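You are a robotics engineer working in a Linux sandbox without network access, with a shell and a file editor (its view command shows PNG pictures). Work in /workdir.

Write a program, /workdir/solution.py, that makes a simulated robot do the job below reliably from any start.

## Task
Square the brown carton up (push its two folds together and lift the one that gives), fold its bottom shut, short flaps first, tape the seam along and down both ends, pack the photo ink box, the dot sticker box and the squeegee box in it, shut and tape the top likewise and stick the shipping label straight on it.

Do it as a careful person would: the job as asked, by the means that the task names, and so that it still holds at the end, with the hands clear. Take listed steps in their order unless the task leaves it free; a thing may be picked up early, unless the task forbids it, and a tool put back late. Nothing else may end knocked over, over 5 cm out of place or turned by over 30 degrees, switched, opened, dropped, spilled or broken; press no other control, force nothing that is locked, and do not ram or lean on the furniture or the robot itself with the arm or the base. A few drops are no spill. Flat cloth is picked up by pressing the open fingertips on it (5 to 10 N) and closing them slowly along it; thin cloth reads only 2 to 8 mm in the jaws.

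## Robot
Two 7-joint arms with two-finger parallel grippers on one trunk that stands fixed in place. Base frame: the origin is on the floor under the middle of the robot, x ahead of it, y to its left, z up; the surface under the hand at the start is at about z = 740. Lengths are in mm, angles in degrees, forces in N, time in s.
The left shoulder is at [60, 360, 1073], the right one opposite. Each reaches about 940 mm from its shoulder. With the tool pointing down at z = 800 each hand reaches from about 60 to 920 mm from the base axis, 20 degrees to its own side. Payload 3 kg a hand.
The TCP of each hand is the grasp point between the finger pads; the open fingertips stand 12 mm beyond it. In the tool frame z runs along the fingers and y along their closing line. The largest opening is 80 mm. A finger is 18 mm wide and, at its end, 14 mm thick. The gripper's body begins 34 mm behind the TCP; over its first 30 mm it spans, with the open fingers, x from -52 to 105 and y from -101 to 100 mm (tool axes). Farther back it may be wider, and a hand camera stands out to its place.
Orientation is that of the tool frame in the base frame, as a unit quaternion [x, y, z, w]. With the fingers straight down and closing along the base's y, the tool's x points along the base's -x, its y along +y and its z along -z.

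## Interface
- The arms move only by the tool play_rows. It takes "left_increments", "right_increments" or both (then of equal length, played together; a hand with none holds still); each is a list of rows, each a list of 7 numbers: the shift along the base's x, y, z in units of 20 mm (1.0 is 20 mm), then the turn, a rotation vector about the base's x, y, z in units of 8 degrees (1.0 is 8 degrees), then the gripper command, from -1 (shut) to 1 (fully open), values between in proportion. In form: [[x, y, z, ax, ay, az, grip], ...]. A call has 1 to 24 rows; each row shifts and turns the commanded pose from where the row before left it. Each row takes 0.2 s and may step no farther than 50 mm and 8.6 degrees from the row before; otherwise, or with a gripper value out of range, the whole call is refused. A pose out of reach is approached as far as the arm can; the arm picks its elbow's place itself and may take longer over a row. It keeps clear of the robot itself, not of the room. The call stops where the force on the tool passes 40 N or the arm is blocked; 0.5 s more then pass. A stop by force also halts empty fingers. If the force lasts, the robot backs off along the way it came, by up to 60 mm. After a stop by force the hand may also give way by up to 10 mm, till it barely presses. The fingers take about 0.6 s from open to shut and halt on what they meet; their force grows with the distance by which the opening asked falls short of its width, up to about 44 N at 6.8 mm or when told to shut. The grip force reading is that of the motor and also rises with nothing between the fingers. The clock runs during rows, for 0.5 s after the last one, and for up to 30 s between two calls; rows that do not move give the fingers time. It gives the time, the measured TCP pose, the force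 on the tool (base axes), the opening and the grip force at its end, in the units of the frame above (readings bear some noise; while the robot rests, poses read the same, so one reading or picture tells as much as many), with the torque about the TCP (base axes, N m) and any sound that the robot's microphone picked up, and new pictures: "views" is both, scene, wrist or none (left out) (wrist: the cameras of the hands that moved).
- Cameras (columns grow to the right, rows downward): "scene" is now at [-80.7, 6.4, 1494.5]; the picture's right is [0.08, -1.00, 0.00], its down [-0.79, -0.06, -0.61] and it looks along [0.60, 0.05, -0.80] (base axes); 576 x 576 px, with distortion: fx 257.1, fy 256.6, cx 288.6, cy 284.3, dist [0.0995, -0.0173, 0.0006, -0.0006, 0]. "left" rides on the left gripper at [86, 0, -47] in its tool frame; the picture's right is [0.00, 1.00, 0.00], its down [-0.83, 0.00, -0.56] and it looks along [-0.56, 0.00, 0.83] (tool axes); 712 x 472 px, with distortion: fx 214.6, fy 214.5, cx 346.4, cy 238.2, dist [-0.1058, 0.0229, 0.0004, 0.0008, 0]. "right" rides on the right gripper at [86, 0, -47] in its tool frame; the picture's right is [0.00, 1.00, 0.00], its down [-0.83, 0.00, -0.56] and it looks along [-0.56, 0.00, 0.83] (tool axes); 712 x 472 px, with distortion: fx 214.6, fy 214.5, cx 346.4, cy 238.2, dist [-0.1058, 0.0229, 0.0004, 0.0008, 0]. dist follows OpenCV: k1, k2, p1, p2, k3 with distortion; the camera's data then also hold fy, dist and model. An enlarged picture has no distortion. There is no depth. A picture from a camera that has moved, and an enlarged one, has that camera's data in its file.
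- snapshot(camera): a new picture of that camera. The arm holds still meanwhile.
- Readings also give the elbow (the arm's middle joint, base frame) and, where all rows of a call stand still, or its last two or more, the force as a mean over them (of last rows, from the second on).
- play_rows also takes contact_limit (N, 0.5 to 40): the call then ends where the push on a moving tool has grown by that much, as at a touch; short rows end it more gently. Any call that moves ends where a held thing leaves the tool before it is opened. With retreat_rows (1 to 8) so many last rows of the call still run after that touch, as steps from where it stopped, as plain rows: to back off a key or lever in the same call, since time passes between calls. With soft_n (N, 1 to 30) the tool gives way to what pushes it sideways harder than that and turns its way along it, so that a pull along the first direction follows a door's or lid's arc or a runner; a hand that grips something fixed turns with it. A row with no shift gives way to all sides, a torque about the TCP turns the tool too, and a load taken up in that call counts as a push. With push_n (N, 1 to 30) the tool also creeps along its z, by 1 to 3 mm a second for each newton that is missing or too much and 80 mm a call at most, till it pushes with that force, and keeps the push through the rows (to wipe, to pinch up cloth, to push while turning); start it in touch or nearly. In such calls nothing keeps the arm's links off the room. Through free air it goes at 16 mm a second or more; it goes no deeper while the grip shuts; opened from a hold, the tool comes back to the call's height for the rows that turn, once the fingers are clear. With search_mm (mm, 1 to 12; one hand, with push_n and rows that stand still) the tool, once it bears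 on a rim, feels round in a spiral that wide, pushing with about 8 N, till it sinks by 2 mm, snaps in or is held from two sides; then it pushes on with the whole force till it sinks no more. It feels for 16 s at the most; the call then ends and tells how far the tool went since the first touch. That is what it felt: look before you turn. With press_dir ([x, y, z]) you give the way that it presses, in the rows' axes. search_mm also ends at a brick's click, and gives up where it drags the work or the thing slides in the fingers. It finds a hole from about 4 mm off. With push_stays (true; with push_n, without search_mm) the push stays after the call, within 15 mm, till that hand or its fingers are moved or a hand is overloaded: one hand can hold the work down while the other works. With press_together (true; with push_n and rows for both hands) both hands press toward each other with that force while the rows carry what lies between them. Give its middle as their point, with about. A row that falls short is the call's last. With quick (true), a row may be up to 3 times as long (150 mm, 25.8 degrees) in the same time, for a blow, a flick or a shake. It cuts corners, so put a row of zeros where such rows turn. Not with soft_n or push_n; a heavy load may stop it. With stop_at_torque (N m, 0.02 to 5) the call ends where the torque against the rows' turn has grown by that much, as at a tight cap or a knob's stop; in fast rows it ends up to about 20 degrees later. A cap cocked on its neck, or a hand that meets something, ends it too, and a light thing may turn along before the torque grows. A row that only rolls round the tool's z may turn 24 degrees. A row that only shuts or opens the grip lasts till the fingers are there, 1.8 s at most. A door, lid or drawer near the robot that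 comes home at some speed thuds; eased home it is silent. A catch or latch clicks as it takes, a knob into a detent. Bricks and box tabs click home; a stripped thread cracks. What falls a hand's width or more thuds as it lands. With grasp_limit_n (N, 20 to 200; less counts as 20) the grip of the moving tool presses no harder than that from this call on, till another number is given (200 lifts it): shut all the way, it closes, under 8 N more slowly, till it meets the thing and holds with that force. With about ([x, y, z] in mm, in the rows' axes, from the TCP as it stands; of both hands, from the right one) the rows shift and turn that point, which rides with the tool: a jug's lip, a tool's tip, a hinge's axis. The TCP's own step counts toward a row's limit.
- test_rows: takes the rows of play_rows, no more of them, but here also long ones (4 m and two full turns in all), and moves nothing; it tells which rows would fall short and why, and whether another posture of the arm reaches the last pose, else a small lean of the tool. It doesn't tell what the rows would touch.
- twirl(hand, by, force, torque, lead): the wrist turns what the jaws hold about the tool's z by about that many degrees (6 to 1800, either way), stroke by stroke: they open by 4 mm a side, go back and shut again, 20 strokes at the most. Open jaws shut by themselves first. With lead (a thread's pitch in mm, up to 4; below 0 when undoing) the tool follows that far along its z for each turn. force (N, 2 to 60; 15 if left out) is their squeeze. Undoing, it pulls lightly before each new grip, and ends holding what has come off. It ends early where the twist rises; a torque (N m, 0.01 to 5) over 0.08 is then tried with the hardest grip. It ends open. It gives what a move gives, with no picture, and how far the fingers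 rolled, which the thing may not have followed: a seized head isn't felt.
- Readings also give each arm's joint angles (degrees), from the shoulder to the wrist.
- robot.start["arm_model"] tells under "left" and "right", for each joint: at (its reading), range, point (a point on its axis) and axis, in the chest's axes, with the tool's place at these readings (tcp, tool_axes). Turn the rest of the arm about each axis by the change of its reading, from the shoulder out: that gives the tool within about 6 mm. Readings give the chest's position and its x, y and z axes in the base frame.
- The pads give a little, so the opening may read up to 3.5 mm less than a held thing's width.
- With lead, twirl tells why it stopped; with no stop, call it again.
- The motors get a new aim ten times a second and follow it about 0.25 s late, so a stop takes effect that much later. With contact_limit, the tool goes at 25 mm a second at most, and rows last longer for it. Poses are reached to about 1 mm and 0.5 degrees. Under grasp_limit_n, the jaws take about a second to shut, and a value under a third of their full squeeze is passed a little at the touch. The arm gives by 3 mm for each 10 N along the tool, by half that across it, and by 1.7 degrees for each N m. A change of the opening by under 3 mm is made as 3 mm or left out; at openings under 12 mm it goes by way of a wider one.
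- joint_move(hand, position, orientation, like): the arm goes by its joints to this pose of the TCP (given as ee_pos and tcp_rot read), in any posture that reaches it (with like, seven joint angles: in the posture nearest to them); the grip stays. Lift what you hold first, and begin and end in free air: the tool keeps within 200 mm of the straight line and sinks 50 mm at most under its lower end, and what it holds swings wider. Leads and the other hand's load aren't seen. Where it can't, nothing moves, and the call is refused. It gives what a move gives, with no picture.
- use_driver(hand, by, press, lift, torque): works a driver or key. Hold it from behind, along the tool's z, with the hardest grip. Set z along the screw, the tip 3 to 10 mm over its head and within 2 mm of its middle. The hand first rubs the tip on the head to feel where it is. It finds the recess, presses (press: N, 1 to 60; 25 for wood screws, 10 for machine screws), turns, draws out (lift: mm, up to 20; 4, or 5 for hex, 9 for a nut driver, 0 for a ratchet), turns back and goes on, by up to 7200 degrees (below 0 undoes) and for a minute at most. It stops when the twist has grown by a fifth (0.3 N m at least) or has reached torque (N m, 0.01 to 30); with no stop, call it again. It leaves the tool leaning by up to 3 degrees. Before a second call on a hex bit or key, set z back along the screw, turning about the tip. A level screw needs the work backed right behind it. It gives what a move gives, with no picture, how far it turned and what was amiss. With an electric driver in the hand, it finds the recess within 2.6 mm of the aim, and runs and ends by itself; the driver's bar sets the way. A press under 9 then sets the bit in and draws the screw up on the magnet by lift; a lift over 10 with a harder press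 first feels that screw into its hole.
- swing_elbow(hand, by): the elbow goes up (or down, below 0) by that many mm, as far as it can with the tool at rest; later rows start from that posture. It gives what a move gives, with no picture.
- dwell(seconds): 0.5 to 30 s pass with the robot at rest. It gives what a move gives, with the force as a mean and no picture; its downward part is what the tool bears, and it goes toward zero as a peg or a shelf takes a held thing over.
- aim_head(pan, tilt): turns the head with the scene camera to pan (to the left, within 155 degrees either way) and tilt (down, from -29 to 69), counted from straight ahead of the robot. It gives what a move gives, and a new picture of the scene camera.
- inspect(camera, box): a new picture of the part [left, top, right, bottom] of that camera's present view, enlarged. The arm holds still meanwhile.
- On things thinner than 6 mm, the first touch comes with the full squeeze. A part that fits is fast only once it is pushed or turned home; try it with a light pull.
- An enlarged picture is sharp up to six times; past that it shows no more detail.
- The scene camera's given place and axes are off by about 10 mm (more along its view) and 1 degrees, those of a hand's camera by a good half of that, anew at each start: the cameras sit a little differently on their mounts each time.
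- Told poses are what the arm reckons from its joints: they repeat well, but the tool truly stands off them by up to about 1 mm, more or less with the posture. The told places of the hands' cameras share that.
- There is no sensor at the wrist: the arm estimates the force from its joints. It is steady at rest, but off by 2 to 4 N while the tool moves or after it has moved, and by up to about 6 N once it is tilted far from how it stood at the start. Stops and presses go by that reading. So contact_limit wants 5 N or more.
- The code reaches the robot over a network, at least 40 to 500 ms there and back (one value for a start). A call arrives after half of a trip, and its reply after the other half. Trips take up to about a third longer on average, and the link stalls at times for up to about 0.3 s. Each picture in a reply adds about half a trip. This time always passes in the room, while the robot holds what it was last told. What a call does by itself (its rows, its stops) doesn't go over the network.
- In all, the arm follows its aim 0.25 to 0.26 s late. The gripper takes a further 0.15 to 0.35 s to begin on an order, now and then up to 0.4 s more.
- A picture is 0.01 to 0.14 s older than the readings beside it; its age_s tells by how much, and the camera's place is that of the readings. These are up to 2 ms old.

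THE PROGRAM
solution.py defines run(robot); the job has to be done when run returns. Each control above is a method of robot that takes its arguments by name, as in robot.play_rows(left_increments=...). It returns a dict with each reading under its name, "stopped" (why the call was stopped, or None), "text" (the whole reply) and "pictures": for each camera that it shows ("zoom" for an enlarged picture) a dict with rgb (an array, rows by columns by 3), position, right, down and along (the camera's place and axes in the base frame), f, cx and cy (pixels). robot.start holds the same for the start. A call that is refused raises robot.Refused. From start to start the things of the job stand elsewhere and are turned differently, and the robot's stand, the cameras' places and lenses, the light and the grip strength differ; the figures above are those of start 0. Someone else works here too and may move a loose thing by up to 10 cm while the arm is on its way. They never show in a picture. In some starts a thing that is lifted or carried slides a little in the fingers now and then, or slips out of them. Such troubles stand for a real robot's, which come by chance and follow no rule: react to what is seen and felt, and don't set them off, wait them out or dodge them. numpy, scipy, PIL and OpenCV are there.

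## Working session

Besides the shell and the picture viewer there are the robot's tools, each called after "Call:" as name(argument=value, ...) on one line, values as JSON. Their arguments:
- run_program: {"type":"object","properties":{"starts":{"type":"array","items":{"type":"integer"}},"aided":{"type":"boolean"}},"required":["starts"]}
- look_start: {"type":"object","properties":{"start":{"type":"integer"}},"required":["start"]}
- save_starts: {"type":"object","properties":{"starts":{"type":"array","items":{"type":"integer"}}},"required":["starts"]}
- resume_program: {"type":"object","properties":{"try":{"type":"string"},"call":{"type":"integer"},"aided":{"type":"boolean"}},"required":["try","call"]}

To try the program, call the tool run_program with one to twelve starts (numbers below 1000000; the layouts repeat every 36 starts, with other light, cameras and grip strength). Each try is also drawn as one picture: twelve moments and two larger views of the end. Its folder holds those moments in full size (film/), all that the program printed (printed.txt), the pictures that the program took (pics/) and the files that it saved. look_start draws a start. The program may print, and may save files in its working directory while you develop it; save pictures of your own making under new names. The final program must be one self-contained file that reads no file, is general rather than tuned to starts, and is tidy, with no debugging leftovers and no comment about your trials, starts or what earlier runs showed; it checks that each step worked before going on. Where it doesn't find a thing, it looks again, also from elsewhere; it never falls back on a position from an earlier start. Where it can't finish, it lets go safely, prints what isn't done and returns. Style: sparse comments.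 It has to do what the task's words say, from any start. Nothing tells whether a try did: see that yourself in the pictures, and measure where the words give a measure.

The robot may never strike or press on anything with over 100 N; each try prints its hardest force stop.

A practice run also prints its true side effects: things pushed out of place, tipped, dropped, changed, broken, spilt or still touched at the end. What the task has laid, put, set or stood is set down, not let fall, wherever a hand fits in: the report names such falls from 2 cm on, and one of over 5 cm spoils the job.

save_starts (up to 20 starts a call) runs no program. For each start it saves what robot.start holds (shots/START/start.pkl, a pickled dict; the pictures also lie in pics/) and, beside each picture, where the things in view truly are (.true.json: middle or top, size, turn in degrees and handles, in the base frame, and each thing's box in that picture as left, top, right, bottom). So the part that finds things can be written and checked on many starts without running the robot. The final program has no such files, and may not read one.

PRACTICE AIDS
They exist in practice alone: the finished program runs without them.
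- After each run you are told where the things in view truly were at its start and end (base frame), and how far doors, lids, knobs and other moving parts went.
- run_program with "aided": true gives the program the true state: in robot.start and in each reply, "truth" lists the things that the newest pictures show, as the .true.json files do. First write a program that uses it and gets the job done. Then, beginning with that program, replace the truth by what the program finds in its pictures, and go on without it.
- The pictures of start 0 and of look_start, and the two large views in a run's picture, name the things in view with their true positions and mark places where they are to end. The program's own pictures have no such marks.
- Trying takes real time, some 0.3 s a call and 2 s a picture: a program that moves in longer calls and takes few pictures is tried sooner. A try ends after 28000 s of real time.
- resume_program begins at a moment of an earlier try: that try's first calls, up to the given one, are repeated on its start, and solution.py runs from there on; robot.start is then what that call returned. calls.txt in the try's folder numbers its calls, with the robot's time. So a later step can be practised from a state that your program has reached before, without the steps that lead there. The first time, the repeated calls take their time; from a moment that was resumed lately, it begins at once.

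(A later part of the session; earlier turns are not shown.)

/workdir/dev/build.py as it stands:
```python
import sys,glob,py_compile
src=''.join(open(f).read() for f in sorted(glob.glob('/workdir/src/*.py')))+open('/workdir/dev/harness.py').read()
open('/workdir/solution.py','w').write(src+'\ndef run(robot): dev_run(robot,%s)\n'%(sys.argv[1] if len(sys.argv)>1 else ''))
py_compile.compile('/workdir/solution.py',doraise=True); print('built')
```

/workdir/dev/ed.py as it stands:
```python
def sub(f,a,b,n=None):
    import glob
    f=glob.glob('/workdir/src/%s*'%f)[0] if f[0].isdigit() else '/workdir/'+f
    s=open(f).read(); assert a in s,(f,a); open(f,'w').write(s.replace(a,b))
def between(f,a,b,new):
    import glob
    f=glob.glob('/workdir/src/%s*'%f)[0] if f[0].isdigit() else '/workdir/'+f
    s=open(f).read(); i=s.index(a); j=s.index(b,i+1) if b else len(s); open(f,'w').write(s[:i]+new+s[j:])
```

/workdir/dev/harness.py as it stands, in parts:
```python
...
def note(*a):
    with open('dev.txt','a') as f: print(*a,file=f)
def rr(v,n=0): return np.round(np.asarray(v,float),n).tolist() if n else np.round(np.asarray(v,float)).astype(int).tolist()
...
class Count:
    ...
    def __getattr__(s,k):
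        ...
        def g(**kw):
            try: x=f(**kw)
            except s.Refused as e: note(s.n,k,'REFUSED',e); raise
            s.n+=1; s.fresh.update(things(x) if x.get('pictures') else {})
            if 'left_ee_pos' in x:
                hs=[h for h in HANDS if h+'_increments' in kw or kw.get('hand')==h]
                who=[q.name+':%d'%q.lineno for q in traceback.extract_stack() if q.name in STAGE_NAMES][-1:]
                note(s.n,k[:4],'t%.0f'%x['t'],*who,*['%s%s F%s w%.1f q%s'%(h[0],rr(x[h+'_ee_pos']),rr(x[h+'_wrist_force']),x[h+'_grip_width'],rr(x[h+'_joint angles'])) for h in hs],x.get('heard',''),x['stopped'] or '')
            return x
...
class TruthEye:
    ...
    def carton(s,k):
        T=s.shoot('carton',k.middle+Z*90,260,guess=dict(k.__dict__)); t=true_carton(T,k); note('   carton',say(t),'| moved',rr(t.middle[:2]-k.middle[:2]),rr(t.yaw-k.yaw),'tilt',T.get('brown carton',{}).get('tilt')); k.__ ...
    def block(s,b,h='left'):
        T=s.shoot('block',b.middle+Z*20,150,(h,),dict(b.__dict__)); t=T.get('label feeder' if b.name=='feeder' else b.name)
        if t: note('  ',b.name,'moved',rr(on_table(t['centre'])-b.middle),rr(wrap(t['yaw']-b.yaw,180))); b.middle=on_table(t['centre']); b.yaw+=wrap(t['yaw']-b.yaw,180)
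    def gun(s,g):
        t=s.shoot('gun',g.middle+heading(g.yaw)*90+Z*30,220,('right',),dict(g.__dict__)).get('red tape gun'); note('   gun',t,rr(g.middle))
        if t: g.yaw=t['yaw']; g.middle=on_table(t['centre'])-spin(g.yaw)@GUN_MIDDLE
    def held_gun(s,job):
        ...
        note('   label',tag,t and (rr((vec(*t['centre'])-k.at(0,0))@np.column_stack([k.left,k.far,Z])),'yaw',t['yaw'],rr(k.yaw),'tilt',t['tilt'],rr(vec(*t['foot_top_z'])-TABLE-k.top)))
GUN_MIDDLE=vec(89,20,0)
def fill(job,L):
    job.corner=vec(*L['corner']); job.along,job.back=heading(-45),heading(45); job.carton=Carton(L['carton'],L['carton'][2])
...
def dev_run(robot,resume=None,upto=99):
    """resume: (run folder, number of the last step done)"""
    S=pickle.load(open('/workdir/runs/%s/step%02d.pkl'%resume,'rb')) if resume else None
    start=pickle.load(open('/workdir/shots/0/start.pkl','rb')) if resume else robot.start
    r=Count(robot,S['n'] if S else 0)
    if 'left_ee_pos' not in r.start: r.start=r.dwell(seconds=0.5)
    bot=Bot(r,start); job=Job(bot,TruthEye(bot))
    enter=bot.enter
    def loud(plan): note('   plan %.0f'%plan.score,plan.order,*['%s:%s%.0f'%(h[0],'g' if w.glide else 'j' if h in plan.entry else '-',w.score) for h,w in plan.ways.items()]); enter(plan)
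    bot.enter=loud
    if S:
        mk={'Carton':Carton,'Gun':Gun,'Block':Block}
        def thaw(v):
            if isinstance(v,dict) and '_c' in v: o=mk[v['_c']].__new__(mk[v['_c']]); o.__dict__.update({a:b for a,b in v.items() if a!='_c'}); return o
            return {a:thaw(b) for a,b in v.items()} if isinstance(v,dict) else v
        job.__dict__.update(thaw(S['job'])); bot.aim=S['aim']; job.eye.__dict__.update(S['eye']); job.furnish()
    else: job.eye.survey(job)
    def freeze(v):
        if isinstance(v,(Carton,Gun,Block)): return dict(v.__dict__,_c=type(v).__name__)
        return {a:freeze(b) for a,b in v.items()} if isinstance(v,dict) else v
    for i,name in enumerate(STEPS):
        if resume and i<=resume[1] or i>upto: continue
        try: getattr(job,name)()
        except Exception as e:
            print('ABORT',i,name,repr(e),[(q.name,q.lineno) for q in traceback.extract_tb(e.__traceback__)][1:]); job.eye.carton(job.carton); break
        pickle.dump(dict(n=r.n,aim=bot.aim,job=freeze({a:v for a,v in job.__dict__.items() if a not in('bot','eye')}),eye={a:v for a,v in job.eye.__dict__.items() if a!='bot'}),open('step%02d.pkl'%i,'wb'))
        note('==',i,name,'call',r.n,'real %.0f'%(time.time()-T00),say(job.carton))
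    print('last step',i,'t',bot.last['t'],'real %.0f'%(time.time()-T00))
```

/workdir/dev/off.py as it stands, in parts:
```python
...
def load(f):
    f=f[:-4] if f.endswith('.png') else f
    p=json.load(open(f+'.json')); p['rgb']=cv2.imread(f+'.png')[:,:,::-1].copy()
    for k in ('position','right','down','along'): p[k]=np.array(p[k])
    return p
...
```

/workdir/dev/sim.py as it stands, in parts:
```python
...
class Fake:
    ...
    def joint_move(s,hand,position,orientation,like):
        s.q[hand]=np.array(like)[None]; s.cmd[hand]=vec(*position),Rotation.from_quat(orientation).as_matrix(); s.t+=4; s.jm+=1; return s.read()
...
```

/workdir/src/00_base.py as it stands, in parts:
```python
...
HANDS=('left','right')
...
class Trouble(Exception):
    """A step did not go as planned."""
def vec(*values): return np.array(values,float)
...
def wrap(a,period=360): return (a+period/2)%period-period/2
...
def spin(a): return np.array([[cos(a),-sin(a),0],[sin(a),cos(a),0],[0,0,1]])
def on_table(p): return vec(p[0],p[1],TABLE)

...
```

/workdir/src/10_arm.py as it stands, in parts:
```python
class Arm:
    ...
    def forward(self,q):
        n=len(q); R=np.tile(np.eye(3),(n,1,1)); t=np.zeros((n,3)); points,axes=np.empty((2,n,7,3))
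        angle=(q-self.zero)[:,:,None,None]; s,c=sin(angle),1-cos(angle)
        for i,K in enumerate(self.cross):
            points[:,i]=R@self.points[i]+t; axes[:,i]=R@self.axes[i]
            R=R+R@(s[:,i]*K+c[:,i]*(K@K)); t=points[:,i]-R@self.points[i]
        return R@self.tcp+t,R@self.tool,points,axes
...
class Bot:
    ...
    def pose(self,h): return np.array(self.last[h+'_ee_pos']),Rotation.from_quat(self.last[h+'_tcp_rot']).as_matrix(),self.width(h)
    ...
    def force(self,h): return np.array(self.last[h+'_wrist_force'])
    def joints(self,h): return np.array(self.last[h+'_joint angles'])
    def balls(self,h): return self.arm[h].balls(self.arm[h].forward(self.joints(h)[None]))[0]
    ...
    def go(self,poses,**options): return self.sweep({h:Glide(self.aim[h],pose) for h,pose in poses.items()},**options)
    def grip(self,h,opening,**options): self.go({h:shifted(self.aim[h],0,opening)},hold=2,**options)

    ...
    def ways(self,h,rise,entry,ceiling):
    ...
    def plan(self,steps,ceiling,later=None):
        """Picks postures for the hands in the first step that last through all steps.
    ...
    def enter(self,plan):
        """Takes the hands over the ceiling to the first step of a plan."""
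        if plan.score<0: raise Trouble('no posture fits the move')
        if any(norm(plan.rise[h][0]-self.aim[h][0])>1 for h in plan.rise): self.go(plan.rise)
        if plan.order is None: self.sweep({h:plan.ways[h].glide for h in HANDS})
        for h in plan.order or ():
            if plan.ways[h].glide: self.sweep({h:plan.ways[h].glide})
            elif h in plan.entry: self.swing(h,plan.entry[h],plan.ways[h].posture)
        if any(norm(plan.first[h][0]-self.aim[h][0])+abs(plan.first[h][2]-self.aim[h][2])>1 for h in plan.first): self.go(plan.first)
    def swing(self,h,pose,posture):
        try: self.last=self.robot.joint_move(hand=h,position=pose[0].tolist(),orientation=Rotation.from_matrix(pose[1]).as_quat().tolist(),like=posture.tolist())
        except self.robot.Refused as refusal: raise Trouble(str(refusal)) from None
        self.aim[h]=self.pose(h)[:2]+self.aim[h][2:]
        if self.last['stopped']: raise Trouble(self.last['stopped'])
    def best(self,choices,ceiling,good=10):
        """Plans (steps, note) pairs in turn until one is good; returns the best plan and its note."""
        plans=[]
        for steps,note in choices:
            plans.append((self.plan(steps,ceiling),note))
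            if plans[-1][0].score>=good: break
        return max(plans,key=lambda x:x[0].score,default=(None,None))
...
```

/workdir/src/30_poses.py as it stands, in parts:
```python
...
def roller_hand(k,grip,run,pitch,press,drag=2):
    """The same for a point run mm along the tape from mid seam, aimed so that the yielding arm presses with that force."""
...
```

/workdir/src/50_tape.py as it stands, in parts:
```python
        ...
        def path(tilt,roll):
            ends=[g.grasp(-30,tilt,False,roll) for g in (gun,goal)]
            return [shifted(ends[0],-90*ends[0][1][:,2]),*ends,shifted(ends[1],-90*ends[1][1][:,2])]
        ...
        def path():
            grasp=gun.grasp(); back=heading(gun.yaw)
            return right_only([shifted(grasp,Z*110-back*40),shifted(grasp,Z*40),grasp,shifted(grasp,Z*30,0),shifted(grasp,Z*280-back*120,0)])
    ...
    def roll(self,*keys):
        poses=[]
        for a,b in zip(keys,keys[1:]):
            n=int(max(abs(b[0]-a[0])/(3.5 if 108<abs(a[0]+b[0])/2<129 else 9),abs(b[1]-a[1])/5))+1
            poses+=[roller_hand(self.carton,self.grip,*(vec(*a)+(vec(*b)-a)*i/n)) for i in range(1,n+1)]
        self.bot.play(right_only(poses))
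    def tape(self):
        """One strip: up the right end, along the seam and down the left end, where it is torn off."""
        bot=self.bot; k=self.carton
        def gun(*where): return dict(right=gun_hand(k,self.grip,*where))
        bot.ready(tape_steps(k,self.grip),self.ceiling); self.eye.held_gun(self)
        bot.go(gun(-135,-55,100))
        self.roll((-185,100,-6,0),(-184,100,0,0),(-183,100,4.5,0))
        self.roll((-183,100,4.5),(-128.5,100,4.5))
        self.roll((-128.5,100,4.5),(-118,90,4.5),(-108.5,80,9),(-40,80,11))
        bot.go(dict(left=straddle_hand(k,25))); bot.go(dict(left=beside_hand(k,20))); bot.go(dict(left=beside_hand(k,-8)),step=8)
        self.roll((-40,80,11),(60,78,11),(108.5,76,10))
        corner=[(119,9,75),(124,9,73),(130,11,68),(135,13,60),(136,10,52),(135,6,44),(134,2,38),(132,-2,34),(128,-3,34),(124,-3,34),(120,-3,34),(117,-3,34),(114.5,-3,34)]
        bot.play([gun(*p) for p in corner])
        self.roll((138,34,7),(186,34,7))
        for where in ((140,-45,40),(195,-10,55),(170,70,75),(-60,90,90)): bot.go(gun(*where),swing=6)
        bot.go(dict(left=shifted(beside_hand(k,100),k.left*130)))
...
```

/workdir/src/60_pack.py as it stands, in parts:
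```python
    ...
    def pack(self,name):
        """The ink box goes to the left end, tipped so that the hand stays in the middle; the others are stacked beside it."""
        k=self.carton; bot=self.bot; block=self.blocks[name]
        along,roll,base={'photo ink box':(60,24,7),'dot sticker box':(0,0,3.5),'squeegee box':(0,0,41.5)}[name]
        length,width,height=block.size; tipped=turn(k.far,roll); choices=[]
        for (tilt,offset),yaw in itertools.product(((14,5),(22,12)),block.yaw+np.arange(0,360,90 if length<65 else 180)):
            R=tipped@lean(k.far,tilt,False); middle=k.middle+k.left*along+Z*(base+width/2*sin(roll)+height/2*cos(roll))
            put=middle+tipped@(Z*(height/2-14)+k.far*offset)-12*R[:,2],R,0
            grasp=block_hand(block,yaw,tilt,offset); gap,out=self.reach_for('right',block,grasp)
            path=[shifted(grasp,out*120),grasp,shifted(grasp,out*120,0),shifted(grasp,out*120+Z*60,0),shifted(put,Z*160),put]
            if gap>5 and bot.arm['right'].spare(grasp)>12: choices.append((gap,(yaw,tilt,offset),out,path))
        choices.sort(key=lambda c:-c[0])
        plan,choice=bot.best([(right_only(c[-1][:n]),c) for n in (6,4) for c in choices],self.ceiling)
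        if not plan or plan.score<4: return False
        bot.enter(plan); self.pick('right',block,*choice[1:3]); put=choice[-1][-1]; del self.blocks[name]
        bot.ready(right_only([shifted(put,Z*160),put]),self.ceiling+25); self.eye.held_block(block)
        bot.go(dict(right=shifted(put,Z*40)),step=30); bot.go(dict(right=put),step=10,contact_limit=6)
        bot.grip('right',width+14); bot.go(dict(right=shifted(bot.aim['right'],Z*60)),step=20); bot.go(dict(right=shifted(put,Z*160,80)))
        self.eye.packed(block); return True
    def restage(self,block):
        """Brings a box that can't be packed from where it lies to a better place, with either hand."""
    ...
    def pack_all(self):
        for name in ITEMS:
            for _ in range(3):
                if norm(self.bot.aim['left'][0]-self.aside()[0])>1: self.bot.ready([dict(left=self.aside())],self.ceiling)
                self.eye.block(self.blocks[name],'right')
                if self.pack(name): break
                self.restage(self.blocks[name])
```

View /workdir/runs/059_start0/film.png

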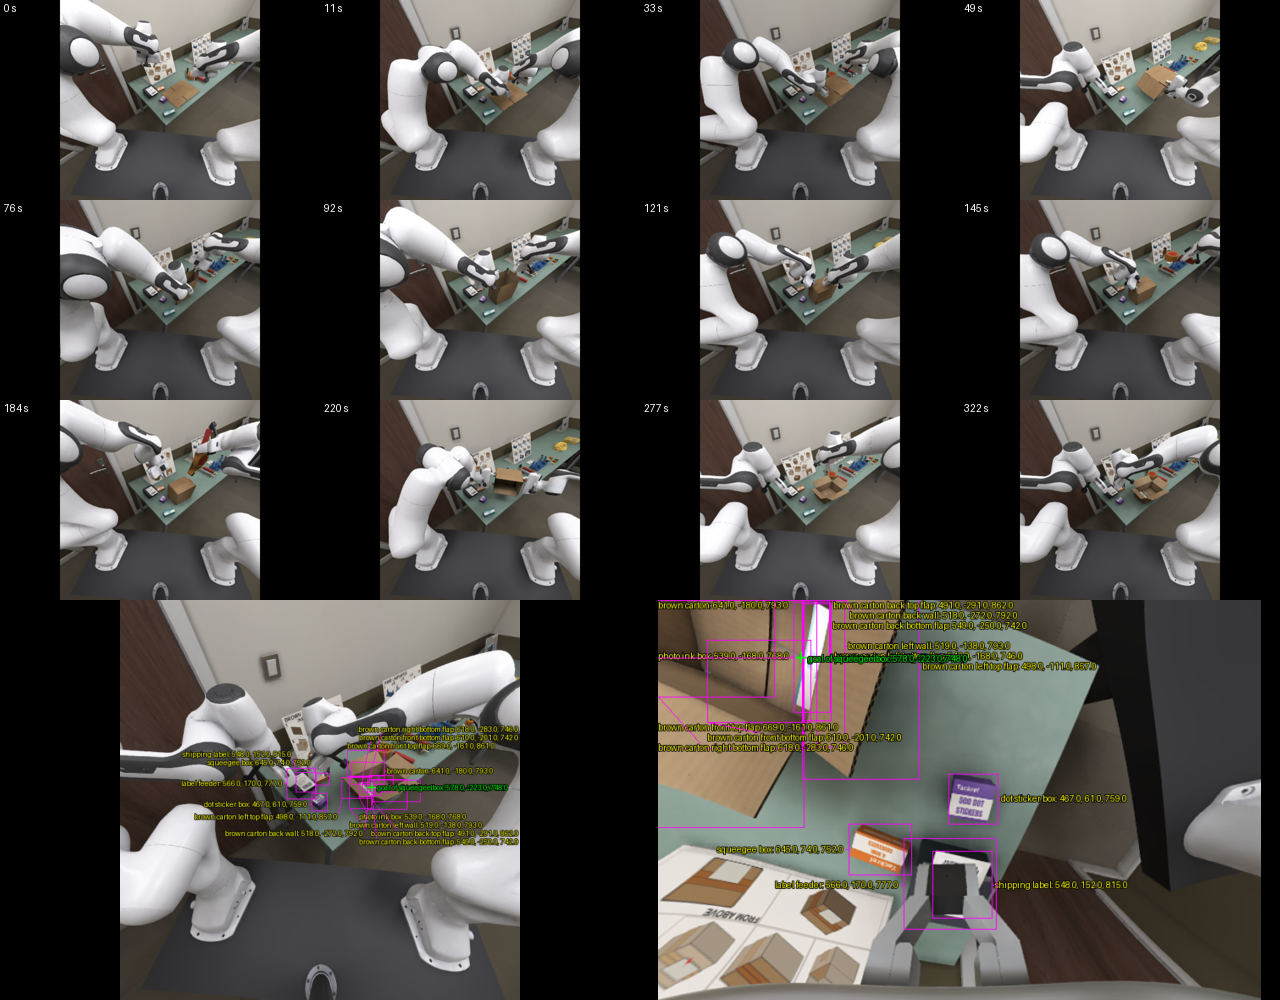

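```bash
cd /workdir; tail -22 runs/059_start0/dev.txt | cut -c1-230; grep -n -E 'tape|roll' runs/059_start0/dev.txt | cut -c1-200; tail -12 runs/059_start1/dev.txt | cut -c1-200
```

```text
172 play t291 pack:648 r[337, -38, 951] F[2, 0, -2] w41.6 q[-48, 32, 103, 143, -49, 64, -31]  
173 play t294 pack:648 r[551, -182, 956] F[1, 1, 0] w41.6 q[-71, 79, 92, 131, -64, 62, -158]  
174 play t295 pack:648 r[551, -182, 952] F[0, 1, 2] w41.6 q[-71, 79, 91, 131, -64, 62, -158]  
   held {'name': 'photo ink box', 'centre': [545.0, -177.0, 935.0], 'size': [105.0, 42.0, 42.0], 'yaw': 35.0, 'tilt': 24, 'foot_top_z': [907.0, 963.0]}
177 play t297 pack:649 r[551, -182, 832] F[1, 0, 1] w41.6 q[-68, 83, 76, 129, -76, 53, -159]  
178 play t300 pack:649 r[551, -182, 792] F[0, 0, 2] w41.6 q[-65, 82, 70, 128, -77, 47, -160]  
179 play t301 pack:650 r[551, -182, 792] F[0, 1, 4] w55.6 q[-65, 82, 70, 128, -77, 47, -160]  
180 play t303 pack:650 r[550, -182, 852] F[1, 0, 0] w55.6 q[-68, 79, 77, 130, -71, 51, -159]  
181 play t304 pack:650 r[551, -182, 951] F[0, 0, 0] w79.6 q[-71, 76, 90, 131, -61, 59, -159]  
   packed {'name': 'photo ink box', 'centre': [539.0, -168.0, 768.0], 'size': [105.0, 42.0, 42.0], 'yaw': 35.0, 'tilt': 0, 'foot_top_z': [747.0, 790.0]}
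   dot sticker box moved [0, 0, 0] 0
   plan 13 ('left', 'right') l:-13 r:g23
186 play t311 pack:647 r[485, 29, 926] F[2, -1, 1] w79.6 q[-8, 38, 59, 107, -37, 72, 5]  
187 play t312 pack:647 r[485, 28, 896] F[2, 1, 1] w79.6 q[-7, 41, 58, 108, -40, 69, 7]  
   dot sticker box moved [0, 0, 0] 0
190 play t314 pick:632 r[485, 29, 811] F[1, -1, 1] w79.6 q[-2, 49, 51, 107, -46, 63, 10]  
191 play t316 pick:632 r[485, 29, 776] F[1, 1, 2] w79.6 q[0, 52, 47, 106, -49, 60, 11]  
192 play t318 pick:632 r[486, 29, 776] F[0, 1, 2] w57.6 q[0, 52, 48, 106, -49, 60, 11]  
193 play t320 pick:632 r[485, 28, 896] F[1, 1, -2] w57.6 q[-7, 40, 57, 108, -39, 69, 7]  
   plan 13 ('left', 'right') l:-13 r:g30
194 play t322 pack:648 r[485, 28, 952] F[0, 0, 1] w47.6 q[-10, 36, 62, 106, -35, 74, 4] thud stopped in row 3 (right hand): the held thing left the tool; the commanded pose is now the measured one
   carton upr [579.5, -226.0] yaw-55.0 sk92 [-62, -62, -63, -60] | moved [0, 0] 0 tilt 90
84:   gun {'name': 'red tape gun', 'centre': [874.0, -339.0, 769.0], 'size': [307.0, 125.0, 58.0], 'yaw': 50.0, 'tilt': 0, 'foot_top_z': [740.0, 798.0], 'handles': [[827.0, -422.0, 769.0]]} [827, -422
92:98 play t150 tape:562 r[686, -318, 1167] F[0, -3, -4] w21.8 q[-84, 76, 100, 123, -73, 30, -170]  
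93:99 play t152 tape:562 r[686, -318, 1134] F[0, -1, -2] w21.8 q[-84, 76, 96, 124, -76, 27, -169]  
94:   held gun {'name': 'red tape gun', 'centre': [692.0, -325.0, 1076.0], 'size': [307.0, 125.0, 58.0], 'yaw': 125.0, 'tilt': 90, 'foot_top_z': [915.0, 1236.0], 'handles': [[690.0, -322.0, 1171.0]]}
95:103 play t154 tape:563 r[681, -312, 1057] F[0, -1, -3] w21.8 q[-83, 78, 87, 126, -84, 20, -166]  
96:104 play t155 roll:557 r[669, -295, 1061] F[4, -5, -4] w21.8 q[-83, 75, 87, 128, -89, 18, -160] rip 
97:105 play t157 roll:557 r[667, -292, 1116] F[1, -2, -2] w21.8 q[-84, 75, 94, 128, -81, 24, -163] rip, rip 
98:106 play t160 roll:557 r[583, -176, 1133] F[1, -1, -4] w21.8 q[-84, 60, 104, 139, -111, 28, -131]  
99:107 play t162 tape:567 l[534, -98, 959] F[1, -1, 0] w70.2 q[-12, 33, 55, 117, 33, 25, -94]  
100:108 play t164 tape:567 l[592, -73, 953] F[0, -2, 0] w0.0 q[-6, 41, 46, 97, 15, 51, -98]  
101:109 play t166 tape:567 l[592, -73, 934] F[-3, 1, 19] w0.0 q[-6, 43, 45, 97, 15, 49, -99]  
102:110 play t170 roll:557 r[486, -43, 1133] F[1, -2, -4] w21.8 q[-73, 53, 115, 145, -116, 44, -110] snap 
103:111 play t173 tape:570 r[407, 66, 1058] F[-3, 3, -3] w21.8 q[-50, 14, 114, 142, -112, 62, -106] rip 
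104:112 play t175 roll:557 r[408, 64, 1009] F[-2, 1, -4] w21.8 q[-46, -1, 108, 142, -112, 52, -94] rip 
105:113 play t176 tape:572 r[402, 72, 1029] F[0, -1, -6] w21.8 q[-46, 8, 109, 142, -112, 56, -97]  
106:114 play t178 tape:572 r[397, 82, 1094] F[-1, -1, -5] w21.8 q[-52, 26, 117, 141, -110, 59, -102] snap 
107:115 play t180 tape:572 r[451, 6, 1193] F[0, -2, -5] w21.8 q[-67, 50, 124, 141, -105, 51, -113]  
108:116 play t182 tape:572 r[617, -224, 1210] F[-1, -1, -2] w21.8 q[-83, 73, 110, 132, -89, 36, -150]  
109:117 play t184 tape:573 l[515, 32, 1033] F[1, -3, 1] w0.0 q[-30, 12, 58, 120, 35, 60, -112]  
110:== 7 tape call 117 real 356 inv [563.0, -147.5] yaw-54.0 sk87 [90, 90, 90, 90]
86 join t138 take_gun:548 r[824, -568, 964] F[0, 1, 0] w0.0 q[-46, 54, 40, 70, -4, 54, -70]  
87 play t140 take_gun:548 r[823, -568, 879] F[0, 1, 0] w60.2 q[-45, 60, 38, 71, -4, 47, -73]  
   gun {'name': 'red tape gun', 'centre': [874.0, -480.0, 769.0], 'size': [307.0, 125.0, 58.0], 'yaw': 50.0, 'tilt': 0, 'foot_top_z': [740.0, 798.0], 'handles': [[827.0, -563.0, 769.0]]} [827, -564, 7
90 play t143 take_gun:550 r[854, -535, 809] F[1, -1, 0] w60.2 q[-37, 71, 35, 59, -6, 46, -73]  
91 play t145 take_gun:550 r[854, -535, 768] F[0, 0, 2] w60.2 q[-35, 76, 34, 55, -6, 45, -74]  
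92 play t147 take_gun:550 r[854, -534, 768] F[0, 1, 1] w22.1 q[-35, 77, 34, 54, -6, 45, -74]  
93 play t151 take_gun:550 r[854, -534, 798] F[0, 0, -6] w21.8 q[-36, 72, 35, 58, -6, 45, -73]  
94 play t154 take_gun:550 r[777, -626, 1049] F[1, 1, -4] w21.8 q[-54, 45, 43, 72, 0, 63, -74]  
== 6 take_gun call 94 real 277 inv [553.0, -280.0] yaw-63.0 sk87 [90, 90, 90, 90]
   plan 20 ('left', 'right') l:-30 r:j20
94 joint_move REFUSED it found no way there; nothing moved
   carton inv [553.0, -280.0] yaw-63.0 sk87 [90, 90, 90, 90] | moved [0, 0] 0 tilt 90
```

```bash
cd /workdir; python3 - <<'E'
import json
L=[json.loads(l) for l in open('runs/059_start0/log.jsonl')]
print(len(L)); 
for x in L[-9:-4]:
    print(json.dumps(x)[:1500]); print()
E
```

```text
Traceback (most recent call last):
  File "<stdin>", line 2, in <module>
FileNotFoundError: [Errno 2] No such file or directory: 'runs/059_start0/log.jsonl'
```

```bash
cd /workdir; ls st runs/059_start0 | head -60; cat st/*tape*.py | head -90
```

```text
runs/059_start0:
calls.txt
dev.txt
film
film.png
look010.pkl
look023.pkl
look037.pkl
look043.pkl
look056.pkl
look063.pkl
look074.pkl
look079.pkl
look086.pkl
look088.pkl
look092.pkl
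look102.pkl
look126.pkl
look141.pkl
look160.pkl
look163.pkl
look167.pkl
look176.pkl
look183.pkl
look185.pkl
look189.pkl
look197.pkl
pics
printed.txt
solution.py
step00.pkl
step01.pkl
step02.pkl
step03.pkl
step04.pkl
step05.pkl
step06.pkl
step07.pkl
step08.pkl
step09.pkl
step10.pkl

st:
10_erect.py
20_long.py
30_gun.py
40_tape.py
50_flip.py
60_pack.py
70_top.py
80_test.py
99_run.py
def roller(s,psi,N,T=2):
    # s: length along the tape from the seam's middle; an edge counts as 20
    k=np.sign(s); e=abs(s)-108.5; nu=k*90*np.clip(e/20,0,1)
    n=A(sn(nu),cs(nu)); p=A(k*min(abs(s),108.5),-max(e-20,0))+12*n
    F=N*n-T*A(n[1],-n[0]); x=A(-cs(psi),-sn(psi)); y=A(-sn(psi),cs(psi))
    r=(235-GX)*y+33*x; M=F@r-3.5*(125-GX)*cs(psi)
    return p-0.25*(F+A(0,-3.5))-4.4e-5*M*r
def tape(b,S):
    t,c,P=axes(S,7); b.quiet=True; RL=S['RL']
    g=lambda a,z,psi:gunpose(P(a,0,z),t,psi)
    def run(*K):
        W=[]
        for k0,k1 in zip(K,K[1:]):
            n=int(max(abs(k1[0]-k0[0])/(3.5 if 108<abs(k0[0]+k1[0])/2<129 else 9),abs(k1[1]-k0[1])/5))+1
            for i in range(n):
                k=A(*k0)+(A(*k1)-k0)*(i+1)/n; W.append(g(*roller(*k),k[1]))
        b.play({'right':W}); print('  ',K[-1],roller(*K[-1]).round(1),b.force('right').round(),b.last['right_torque'],b.last['right_grip_width'],b.force('left').round())
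    b.go(right=g(-135,-48,108))
    run((-178,108,-6,0),(-177,108,0,0),(-176,108,4.5,0))
    run((-176,108,4.5),(-128.5,108,4.5))
    run((-128.5,108,4.5),(-118,92,4.5),(-108.5,80,9),(-40,80,11))
    b.go(left=tip(P(55,10,25),RL,70)); b.go(left=tip(P(40,58,20),RL)); b.go(left=tip(P(40,58,-10),RL),step=8); J(b)
    run((-40,80,11),(60,78,11),(108.5,76,10)); state(b,'top',P(0,0,0),50)
def tape2(b,S):
    t,c,P=axes(S,7); b.quiet=True; RL=S['RL']
    g=lambda a,z,psi:gunpose(P(a,0,z),t,psi)
    def run(*K):
        W=[]
        for k0,k1 in zip(K,K[1:]):
            n=int(max(abs(k1[0]-k0[0])/(3.5 if 108<abs(k0[0]+k1[0])/2<129 else 9),abs(k1[1]-k0[1])/5))+1
            for i in range(n):
                k=A(*k0)+(A(*k1)-k0)*(i+1)/n; W.append(g(*roller(*k),k[1]))
        b.play({'right':W}); print('  ',K[-1],roller(*K[-1]).round(1),b.force('right').round(),b.last['right_torque'],b.last['right_grip_width'],b.force('left').round())
    for K in ([(119,9,75),(124,9,73),(130,11,68),(135,13,60)],[(136,10,52),(135,6,44),(134,2,38),(132,-2,34),(128,-3,34)],[(124,-3,34),(120,-3,34),(117,-3,34),(114.5,-3,34)]):
        b.play({'right':[g(*k) for k in K]}); print('  ',K[-1],b.force('right').round(),b.last['right_torque'],b.last['right_grip_width'])
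    run((138,34,7),(160,34,7))
    run((160,34,7),(190,34,7)); J(b); state(b,'wall',P(60,0,0),50)
    for k in ((119,-58,46),(121,-58,56),(123,-58,64)):
        b.go(right=g(*k),turn=5); print('  ',k,b.force('right').round(),b.last['right_torque'],b.last['right_grip_width'])
    J(b); b.go(right=g(150,-45,60)); b.go(right=g(150,60,75))
    b.go(right=g(-120,90,95)); b.go(left=(b.pos('left')+Z*80+t*100,))
    S['W'],S['a'],S['yaw']=where(state(b,'taped',P(0,0,0),50))
```

```bash
cd /workdir; grep -n -A8 'def axes' st/*.py | head -30; grep -n -A8 'def gunpose' st/*.py; grep -n 'def where' -A12 st/*.py; grep -n "'H'\]\|S\['H'" st/*.py | cut -c1-160
```

```text
st/20_long.py:3:def axes(S,dz=0):
st/20_long.py-4-    t=-hd(S['yaw']); c=np.cross(t,Z); o=S['W']+Z*(S['H']+dz)
st/20_long.py-5-    return t,c,lambda a,w,z:o+t*a+c*w+Z*z
st/20_long.py-6-FOLD=[(-20,59),(-10,59),(0,57),(10,52),(19,43),(26,33),(31,22),(35,11),(37,4),(37,1)]
st/20_long.py-7-def long(b,S):
st/20_long.py-8-    t,c,P=axes(S,3.5); b.quiet=True
st/20_long.py-9-    R0=lean(c,4); RL=S['RL']=lean(Rz(25)@-c,45); RR=lean(c,25)
st/20_long.py-10-    b.go(right=tip(P(0,-36,110),R0,80),left=tip(P(70,130,100),RL)); J(b)
st/20_long.py-11-    b.go(right=tip(P(0,-36,-19),R0,80),left=tip(P(70,110,58),RL),step=30); b.quiet=False
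st/30_gun.py:2:def gunpose(P,s,psi):
st/30_gun.py-3-    x=-cs(psi)*s-sn(psi)*Z; y=-sn(psi)*s+cs(psi)*Z; z=np.cross(x,y)
st/30_gun.py-4-    return P-(235-GX)*x+33*y, frame(-z*cs(LAM)+x*sn(LAM),-x),0
st/30_gun.py-5-SWEEP=[(-150,-10,102),(-112,-46,108),(-112,5,108),(-105,9,80),(-40,10,80),(110,9,75),(135,14,60),(130,-4,36),(114,-55,34),(124,-58,64)]
st/30_gun.py-6-def gun(b,S):
st/30_gun.py-7-    G=S['O']+A(622,-399,29)+hd(50)*GX; R=lean(hd(50),LAM); b.quiet=True
st/30_gun.py-8-    t,c,P=axes(S,7); path=[gunpose(P(a,0,z),t,psi) for a,z,psi in SWEEP]; up=(G+Z*300-hd(50)*100,R,0)
st/30_gun.py-9-    via=gunpose(P(-200,0,40),Rz(-45)@t,90); print([round(glide(*x)[3]) for x in ((up,via),(via,path[0]))])
st/30_gun.py-10-    ready(b,'right',[(G+Z*200-hd(50)*40,R,60),(G,R),up,via]+path,avoid=False)
st/10_erect.py:76:def where(T):
st/10_erect.py-77-    W=(A(*T['brown carton']['centre'])+A(*T['brown carton back wall']['centre']))/2; W[2]=740
st/10_erect.py-78-    return W,180-T['brown carton back wall']['now'],T['brown carton']['yaw']
st/10_erect.py-79-def both(b,w,**k): return b.play({h:[x[h] for x in w] for h in ('left','right')},**k)
st/10_erect.py-80-def square(b,S):
st/10_erect.py-81-    W=S['W']; a=S['a']; b.quiet=True; yaw=-60
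st/10_erect.py-82-    W1=S["O"]+U*340+V*165
st/10_erect.py-83-    k=dict(e=75,t=28)
st/10_erect.py-84-    both(b,[pinch(W+(W1-W)*x,a+(92-a)*x,-45+(yaw+45)*x,z=4*min(1,4*x,4-4*x),**k) for x in ease(14)]); W=S['W']=W1
st/10_erect.py-85-    shear(b,W,92,133,yaw=yaw,**k); J(b)
st/10_erect.py-86-    state(b,'over',W+Z*100)
st/10_erect.py-87-    shear(b,W,133,92,yaw=yaw,**k)
st/10_erect.py-88-    b.go(**pinch(W,92,yaw,g=40,**k))
st/10_erect.py:90:    S['W'],S['a'],S['yaw']=where(state(b,'free',W+Z*100)); S['H']=173.5
st/10_erect.py:92:    W,s,H=S['W'],hd(S['yaw']),S['H']; b.quiet=True; t=10
st/20_long.py:4:    t=-hd(S['yaw']); c=np.cross(t,Z); o=S['W']+Z*(S['H']+dz)
st/60_pack.py:8:    S['H']=101.5; b.quiet=True
st/70_top.py:2:    W,s,H=S['W'],hd(S['yaw']),S['H']; b.quiet=True; t=10
```

```bash
cd /workdir; for r in 039 055; do echo == $r; cut -c1-200 runs/${r}_start1/printed.txt | head -30; done; python3 - <<'E'
import pickle
for n in (102,126):
    d=pickle.load(open('runs/059_start0/look%03d.pkl'%n,'rb')); print(d['tag'],d['truth'].get('red tape gun'),d['last']['right_ee_pos'],d['last']['right_tcp_rot'])
E
```

```text
== 039
[-133, -13]
  ready right direct -93 False
   jm 11 of 13 [-59.  70.  70.  68. -39.  61. -55.]
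t115.8 r [823.7, -566.5, 968.8] F[0 2 0] w0 
  q [-58.  68.  67.  68. -36.  60. -57.]
t123.3 r [849.8, -536.4, 769.1] F[0 0 1] w22 
  q [  8  60  52  78   3  51 -88] [-65  60  72  68 -31  69 -58]
  q [  8  60  52  78   3  51 -88] [-110   33  100  126 -104   18 -103]
  ready right direct 13 False
  q [  8  60  52  78   3  51 -88] [ -96   82   94  122  -56   32 -194]
== gun call 68 real 31
  SOUND rip
   (-176, 108, 4.5, 0) [-112.2  -42.9] [ 3. -3. -5.] [-0.45, -0.65, -0.25] 22.1 [-1.  0. 11.]
  SOUND rip
   (-128.5, 108, 4.5) [-110.7    5.9] [ 1.  0. -5.] [-0.19, -0.16, -0.21] 22.1 [-2.  1. 11.]
  SOUND rip
   (-40, 80, 11) [-36.2  10.1] [ 1. -1.  4.] [0.02, -0.21, 0.0] 21.8 [-1.  0. 11.]
  q [  8  63  50  69   2  58 -90] [-107   55  103  144  -91   10 -156]
  SOUND rip, rip, rip
   (108.5, 76, 10) [113.4  10. ] [ 2.  0. -4.] [0.22, -0.1, 0.18] 21.8 [-3.  7. 15.]
top [493.0, -325.0, 866.0] -56.0 90 kbf90 ktf4 kw92 fbf90 lbf90 ltf-1 lw88 rbf90 rw88
== tape call 77 real 53
   (135, 13, 60) [ 1.  0. -3.] [0.17, 0.08, 0.01] 21.8
   (128, -3, 34) [ 0.  1. -3.] [0.16, 0.14, -0.19] 21.8
  SOUND rip
   (114.5, -3, 34) [-3.  5. -2.] [0.55, 0.51, -0.07] 22.4
  SOUND rip
   (160, 34, 7) [113. -25.] [-2.  3. -4.] [0.64, 0.29, 0.3] 22.4 [-1.  5. 15.]
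  SOUND rip
   (190, 34, 7) [113. -55.] [-2.  4. -2.] [0.39, 0.54, 0.19] 22.8 [-1.  4. 15.]
== 055
open handle [-33.7   0.3  -0.3] centre [60.1 17.8 -0. ] pitch 0.2 50.0 0 59.8 0.0
shut handle [-33.6  -0.2   0.1] centre [60.2 17.3  0.5] pitch 0.2 50.0 0 21.8 27.3
30 handle [-33.4  -0.8   0.6] centre [60.4 16.6 -0.1] pitch -0.4 50.0 0 21.8 26.8
up handle [-33.4  -0.2   0. ] centre [59.8 18.  -0.8] pitch -0.5 50.0 1 21.8 26.8
5s handle [-33.3  -0.5  -0.1] centre [59.8 17.7 -0.9] pitch -0.5 50.0 1 21.8 27.4
via handle [-33.4  -0.5  -0.7] centre [60.5 17.1 -1.6] pitch -0.5 -3.0 91 21.8 27.2
start handle [-33.8   0.4  -0.7] centre [59.7 17.6 -2.1] pitch -0.9 119.0 91 21.8 26.8
up handle [-33.3   0.4   0.4] centre [59.1 17.8 -1.6] pitch -1.2 50.0 1 21.8 27.4
held gun {'name': 'red tape gun', 'centre': [692.0, -325.0, 1076.0], 'size': [307.0, 125.0, 58.0], 'yaw': 125.0, 'tilt': 90, 'foot_top_z': [915.0, 1236.0], 'handles': [[690.0, -322.0, 1171.0]]} [686.0, -318.3, 1134.0] [0.833, 0.23, 0.457, -0.209]
carton {'name': 'red tape gun', 'centre': [879.0, -338.0, 769.0], 'size': [307.0, 125.0, 58.0], 'yaw': 50.0, 'tilt': 0, 'foot_top_z': [740.0, 798.0], 'handles': [[833.0, -421.0, 769.0]]} [828.9, -423.8, 880.1] [-0.408, 0.874, 0.115, 0.239]
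```

```bash
cd /workdir
python3 - <<'E'
import sys; sys.path.insert(0,'dev')
from ed import *
sub('dev/harness.py',"g.middle=on_table(t['centre'])-spin(g.yaw)@GUN_MIDDLE","g.middle=on_table(t['handles'][0])")
sub('dev/harness.py',"GUN_MIDDLE=vec(89,20,0)\n","")
sub('dev/harness.py',"'%s%s F%s w%.1f q%s'%(h[0],rr(x[h+'_ee_pos']),rr(x[h+'_wrist_force']),","'%s%s F%s M%s w%.1f q%s'%(h[0],rr(x[h+'_ee_pos']),rr(x[h+'_wrist_force']),rr(x[h+'_torque'],2),")
sub('dev/harness.py',"aim=bot.aim,job","aim=bot.aim,load=bot.arm['right'].load,job")
sub('dev/harness.py',"bot.aim=S['aim'];","bot.aim=S['aim']; bot.arm['right'].load=S.get('load',bot.arm['right'].load);")
between('10','    def swing(','    def best(','''    def swing(self,h,posture,splits=2):
        """A joint move; where the robot finds no way, it goes by the postures between."""
        p,R=self.arm[h].forward(posture[None])[:2]
        try: self.last=self.robot.joint_move(hand=h,position=p[0].tolist(),orientation=Rotation.from_matrix(R[0]).as_quat().tolist(),like=posture.tolist())
        except self.robot.Refused as refusal:
            if not splits: raise Trouble(str(refusal)) from None
            self.swing(h,(self.joints(h)+posture)/2,splits-1); self.swing(h,posture,splits-1)
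        self.aim[h]=self.pose(h)[:2]+self.aim[h][2:]
        if self.last['stopped']: raise Trouble(self.last['stopped'])
''')
sub('10',"self.swing(h,plan.entry[h],plan.ways[h].posture)","self.swing(h,plan.ways[h].posture)")
sub('10',"    def joints(self,h)","    def torque(self,h): return np.array(self.last[h+'_torque'])\n    def joints(self,h)")
sub('50','''        self.roll((-128.5,100,4.5),(-118,90,4.5),(-108.5,80,9),(-40,80,11))
''','''        self.roll((-128.5,100,4.5),(-118,90,4.5),(-108.5,80,9),(-95,80,13))
        for _ in range(4):
            lack=13-(bot.force('right')[2]-hanging)
            if abs(lack)<3: break
            self.grip=self.grip[0]+vec(0.25*lack,0,0),self.grip[1]; bot.go(dict(right=roller_hand(k,self.grip,-95,80,13)),hold=2)
        self.roll((-95,80,13),(-40,80,13))
''')
sub('50',"bot.go(gun(-135,-55,100))\n","bot.go(gun(-135,-55,100),hold=2); hanging=bot.force('right')[2]\n")
sub('50',"self.roll((-40,80,11),(60,78,11),(108.5,76,10))","self.roll((-40,80,13),(60,79,13)); self.roll((60,79,13),(100,77,12)); self.roll((100,77,12),(108.5,76,10))")
sub('60','''                if self.pack(name): break
                self.restage(self.blocks[name])''','''                block=self.blocks[name]
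                try:
                    if self.pack(name): break
                    self.restage(block)
                except Trouble as trouble:
                    print(trouble); self.blocks[name]=block
                    for h in HANDS: self.bot.grip(h,80)
                    self.eye.carton(self.carton)''')
sub('60',"for _ in range(3):","for _ in range(4):")
sub('dev/harness.py',"note('  ',b.name,'moved',rr(on_table(t['centre'])-b.middle),rr(wrap(t['yaw']-b.yaw,180)));","note('  ',b.name,'moved',rr(on_table(t['centre'])-b.middle),rr(wrap(t['yaw']-b.yaw,180)),t['size'],t['tilt'],t['foot_top_z']);")
E
python3 dev/build.py; python3 - <<'E'
import json,glob,collections
S=collections.defaultdict(set)
for f in glob.glob('/workdir/shots/*/pics/*.true.json'):
    t=json.load(open(f)); t=t['things'] if isinstance(t,dict) else t
    for x in t: S[x['name']].add(tuple(x.get('size',())))
for k,v in S.items(): print(k,v)
E
```

```text
built
brown carton {(210.0, 101.0, 4.0)}
photo ink box {(105.0, 42.0, 42.0)}
brown carton inside {(198.0, 138.0)}
dot sticker box {(58.0, 56.0, 38.0)}
squeegee box {(90.0, 54.0, 24.0)}
shipping label {(76.0, 114.0, 0.0)}
brown carton back bottom flap {()}
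brown carton back wall {()}
label feeder {(120.0, 118.0, 75.0)}
brown carton front bottom flap {()}
brown carton left bottom flap {()}
brown carton back top flap {()}
brown carton left wall {()}
brown carton front top flap {()}
brown carton left top flap {()}
door lever {()}
light switch rocker {()}
carton leaflet {(420.0, 193.0, 265.0)}
red tape gun {(307.0, 125.0, 58.0)}
```

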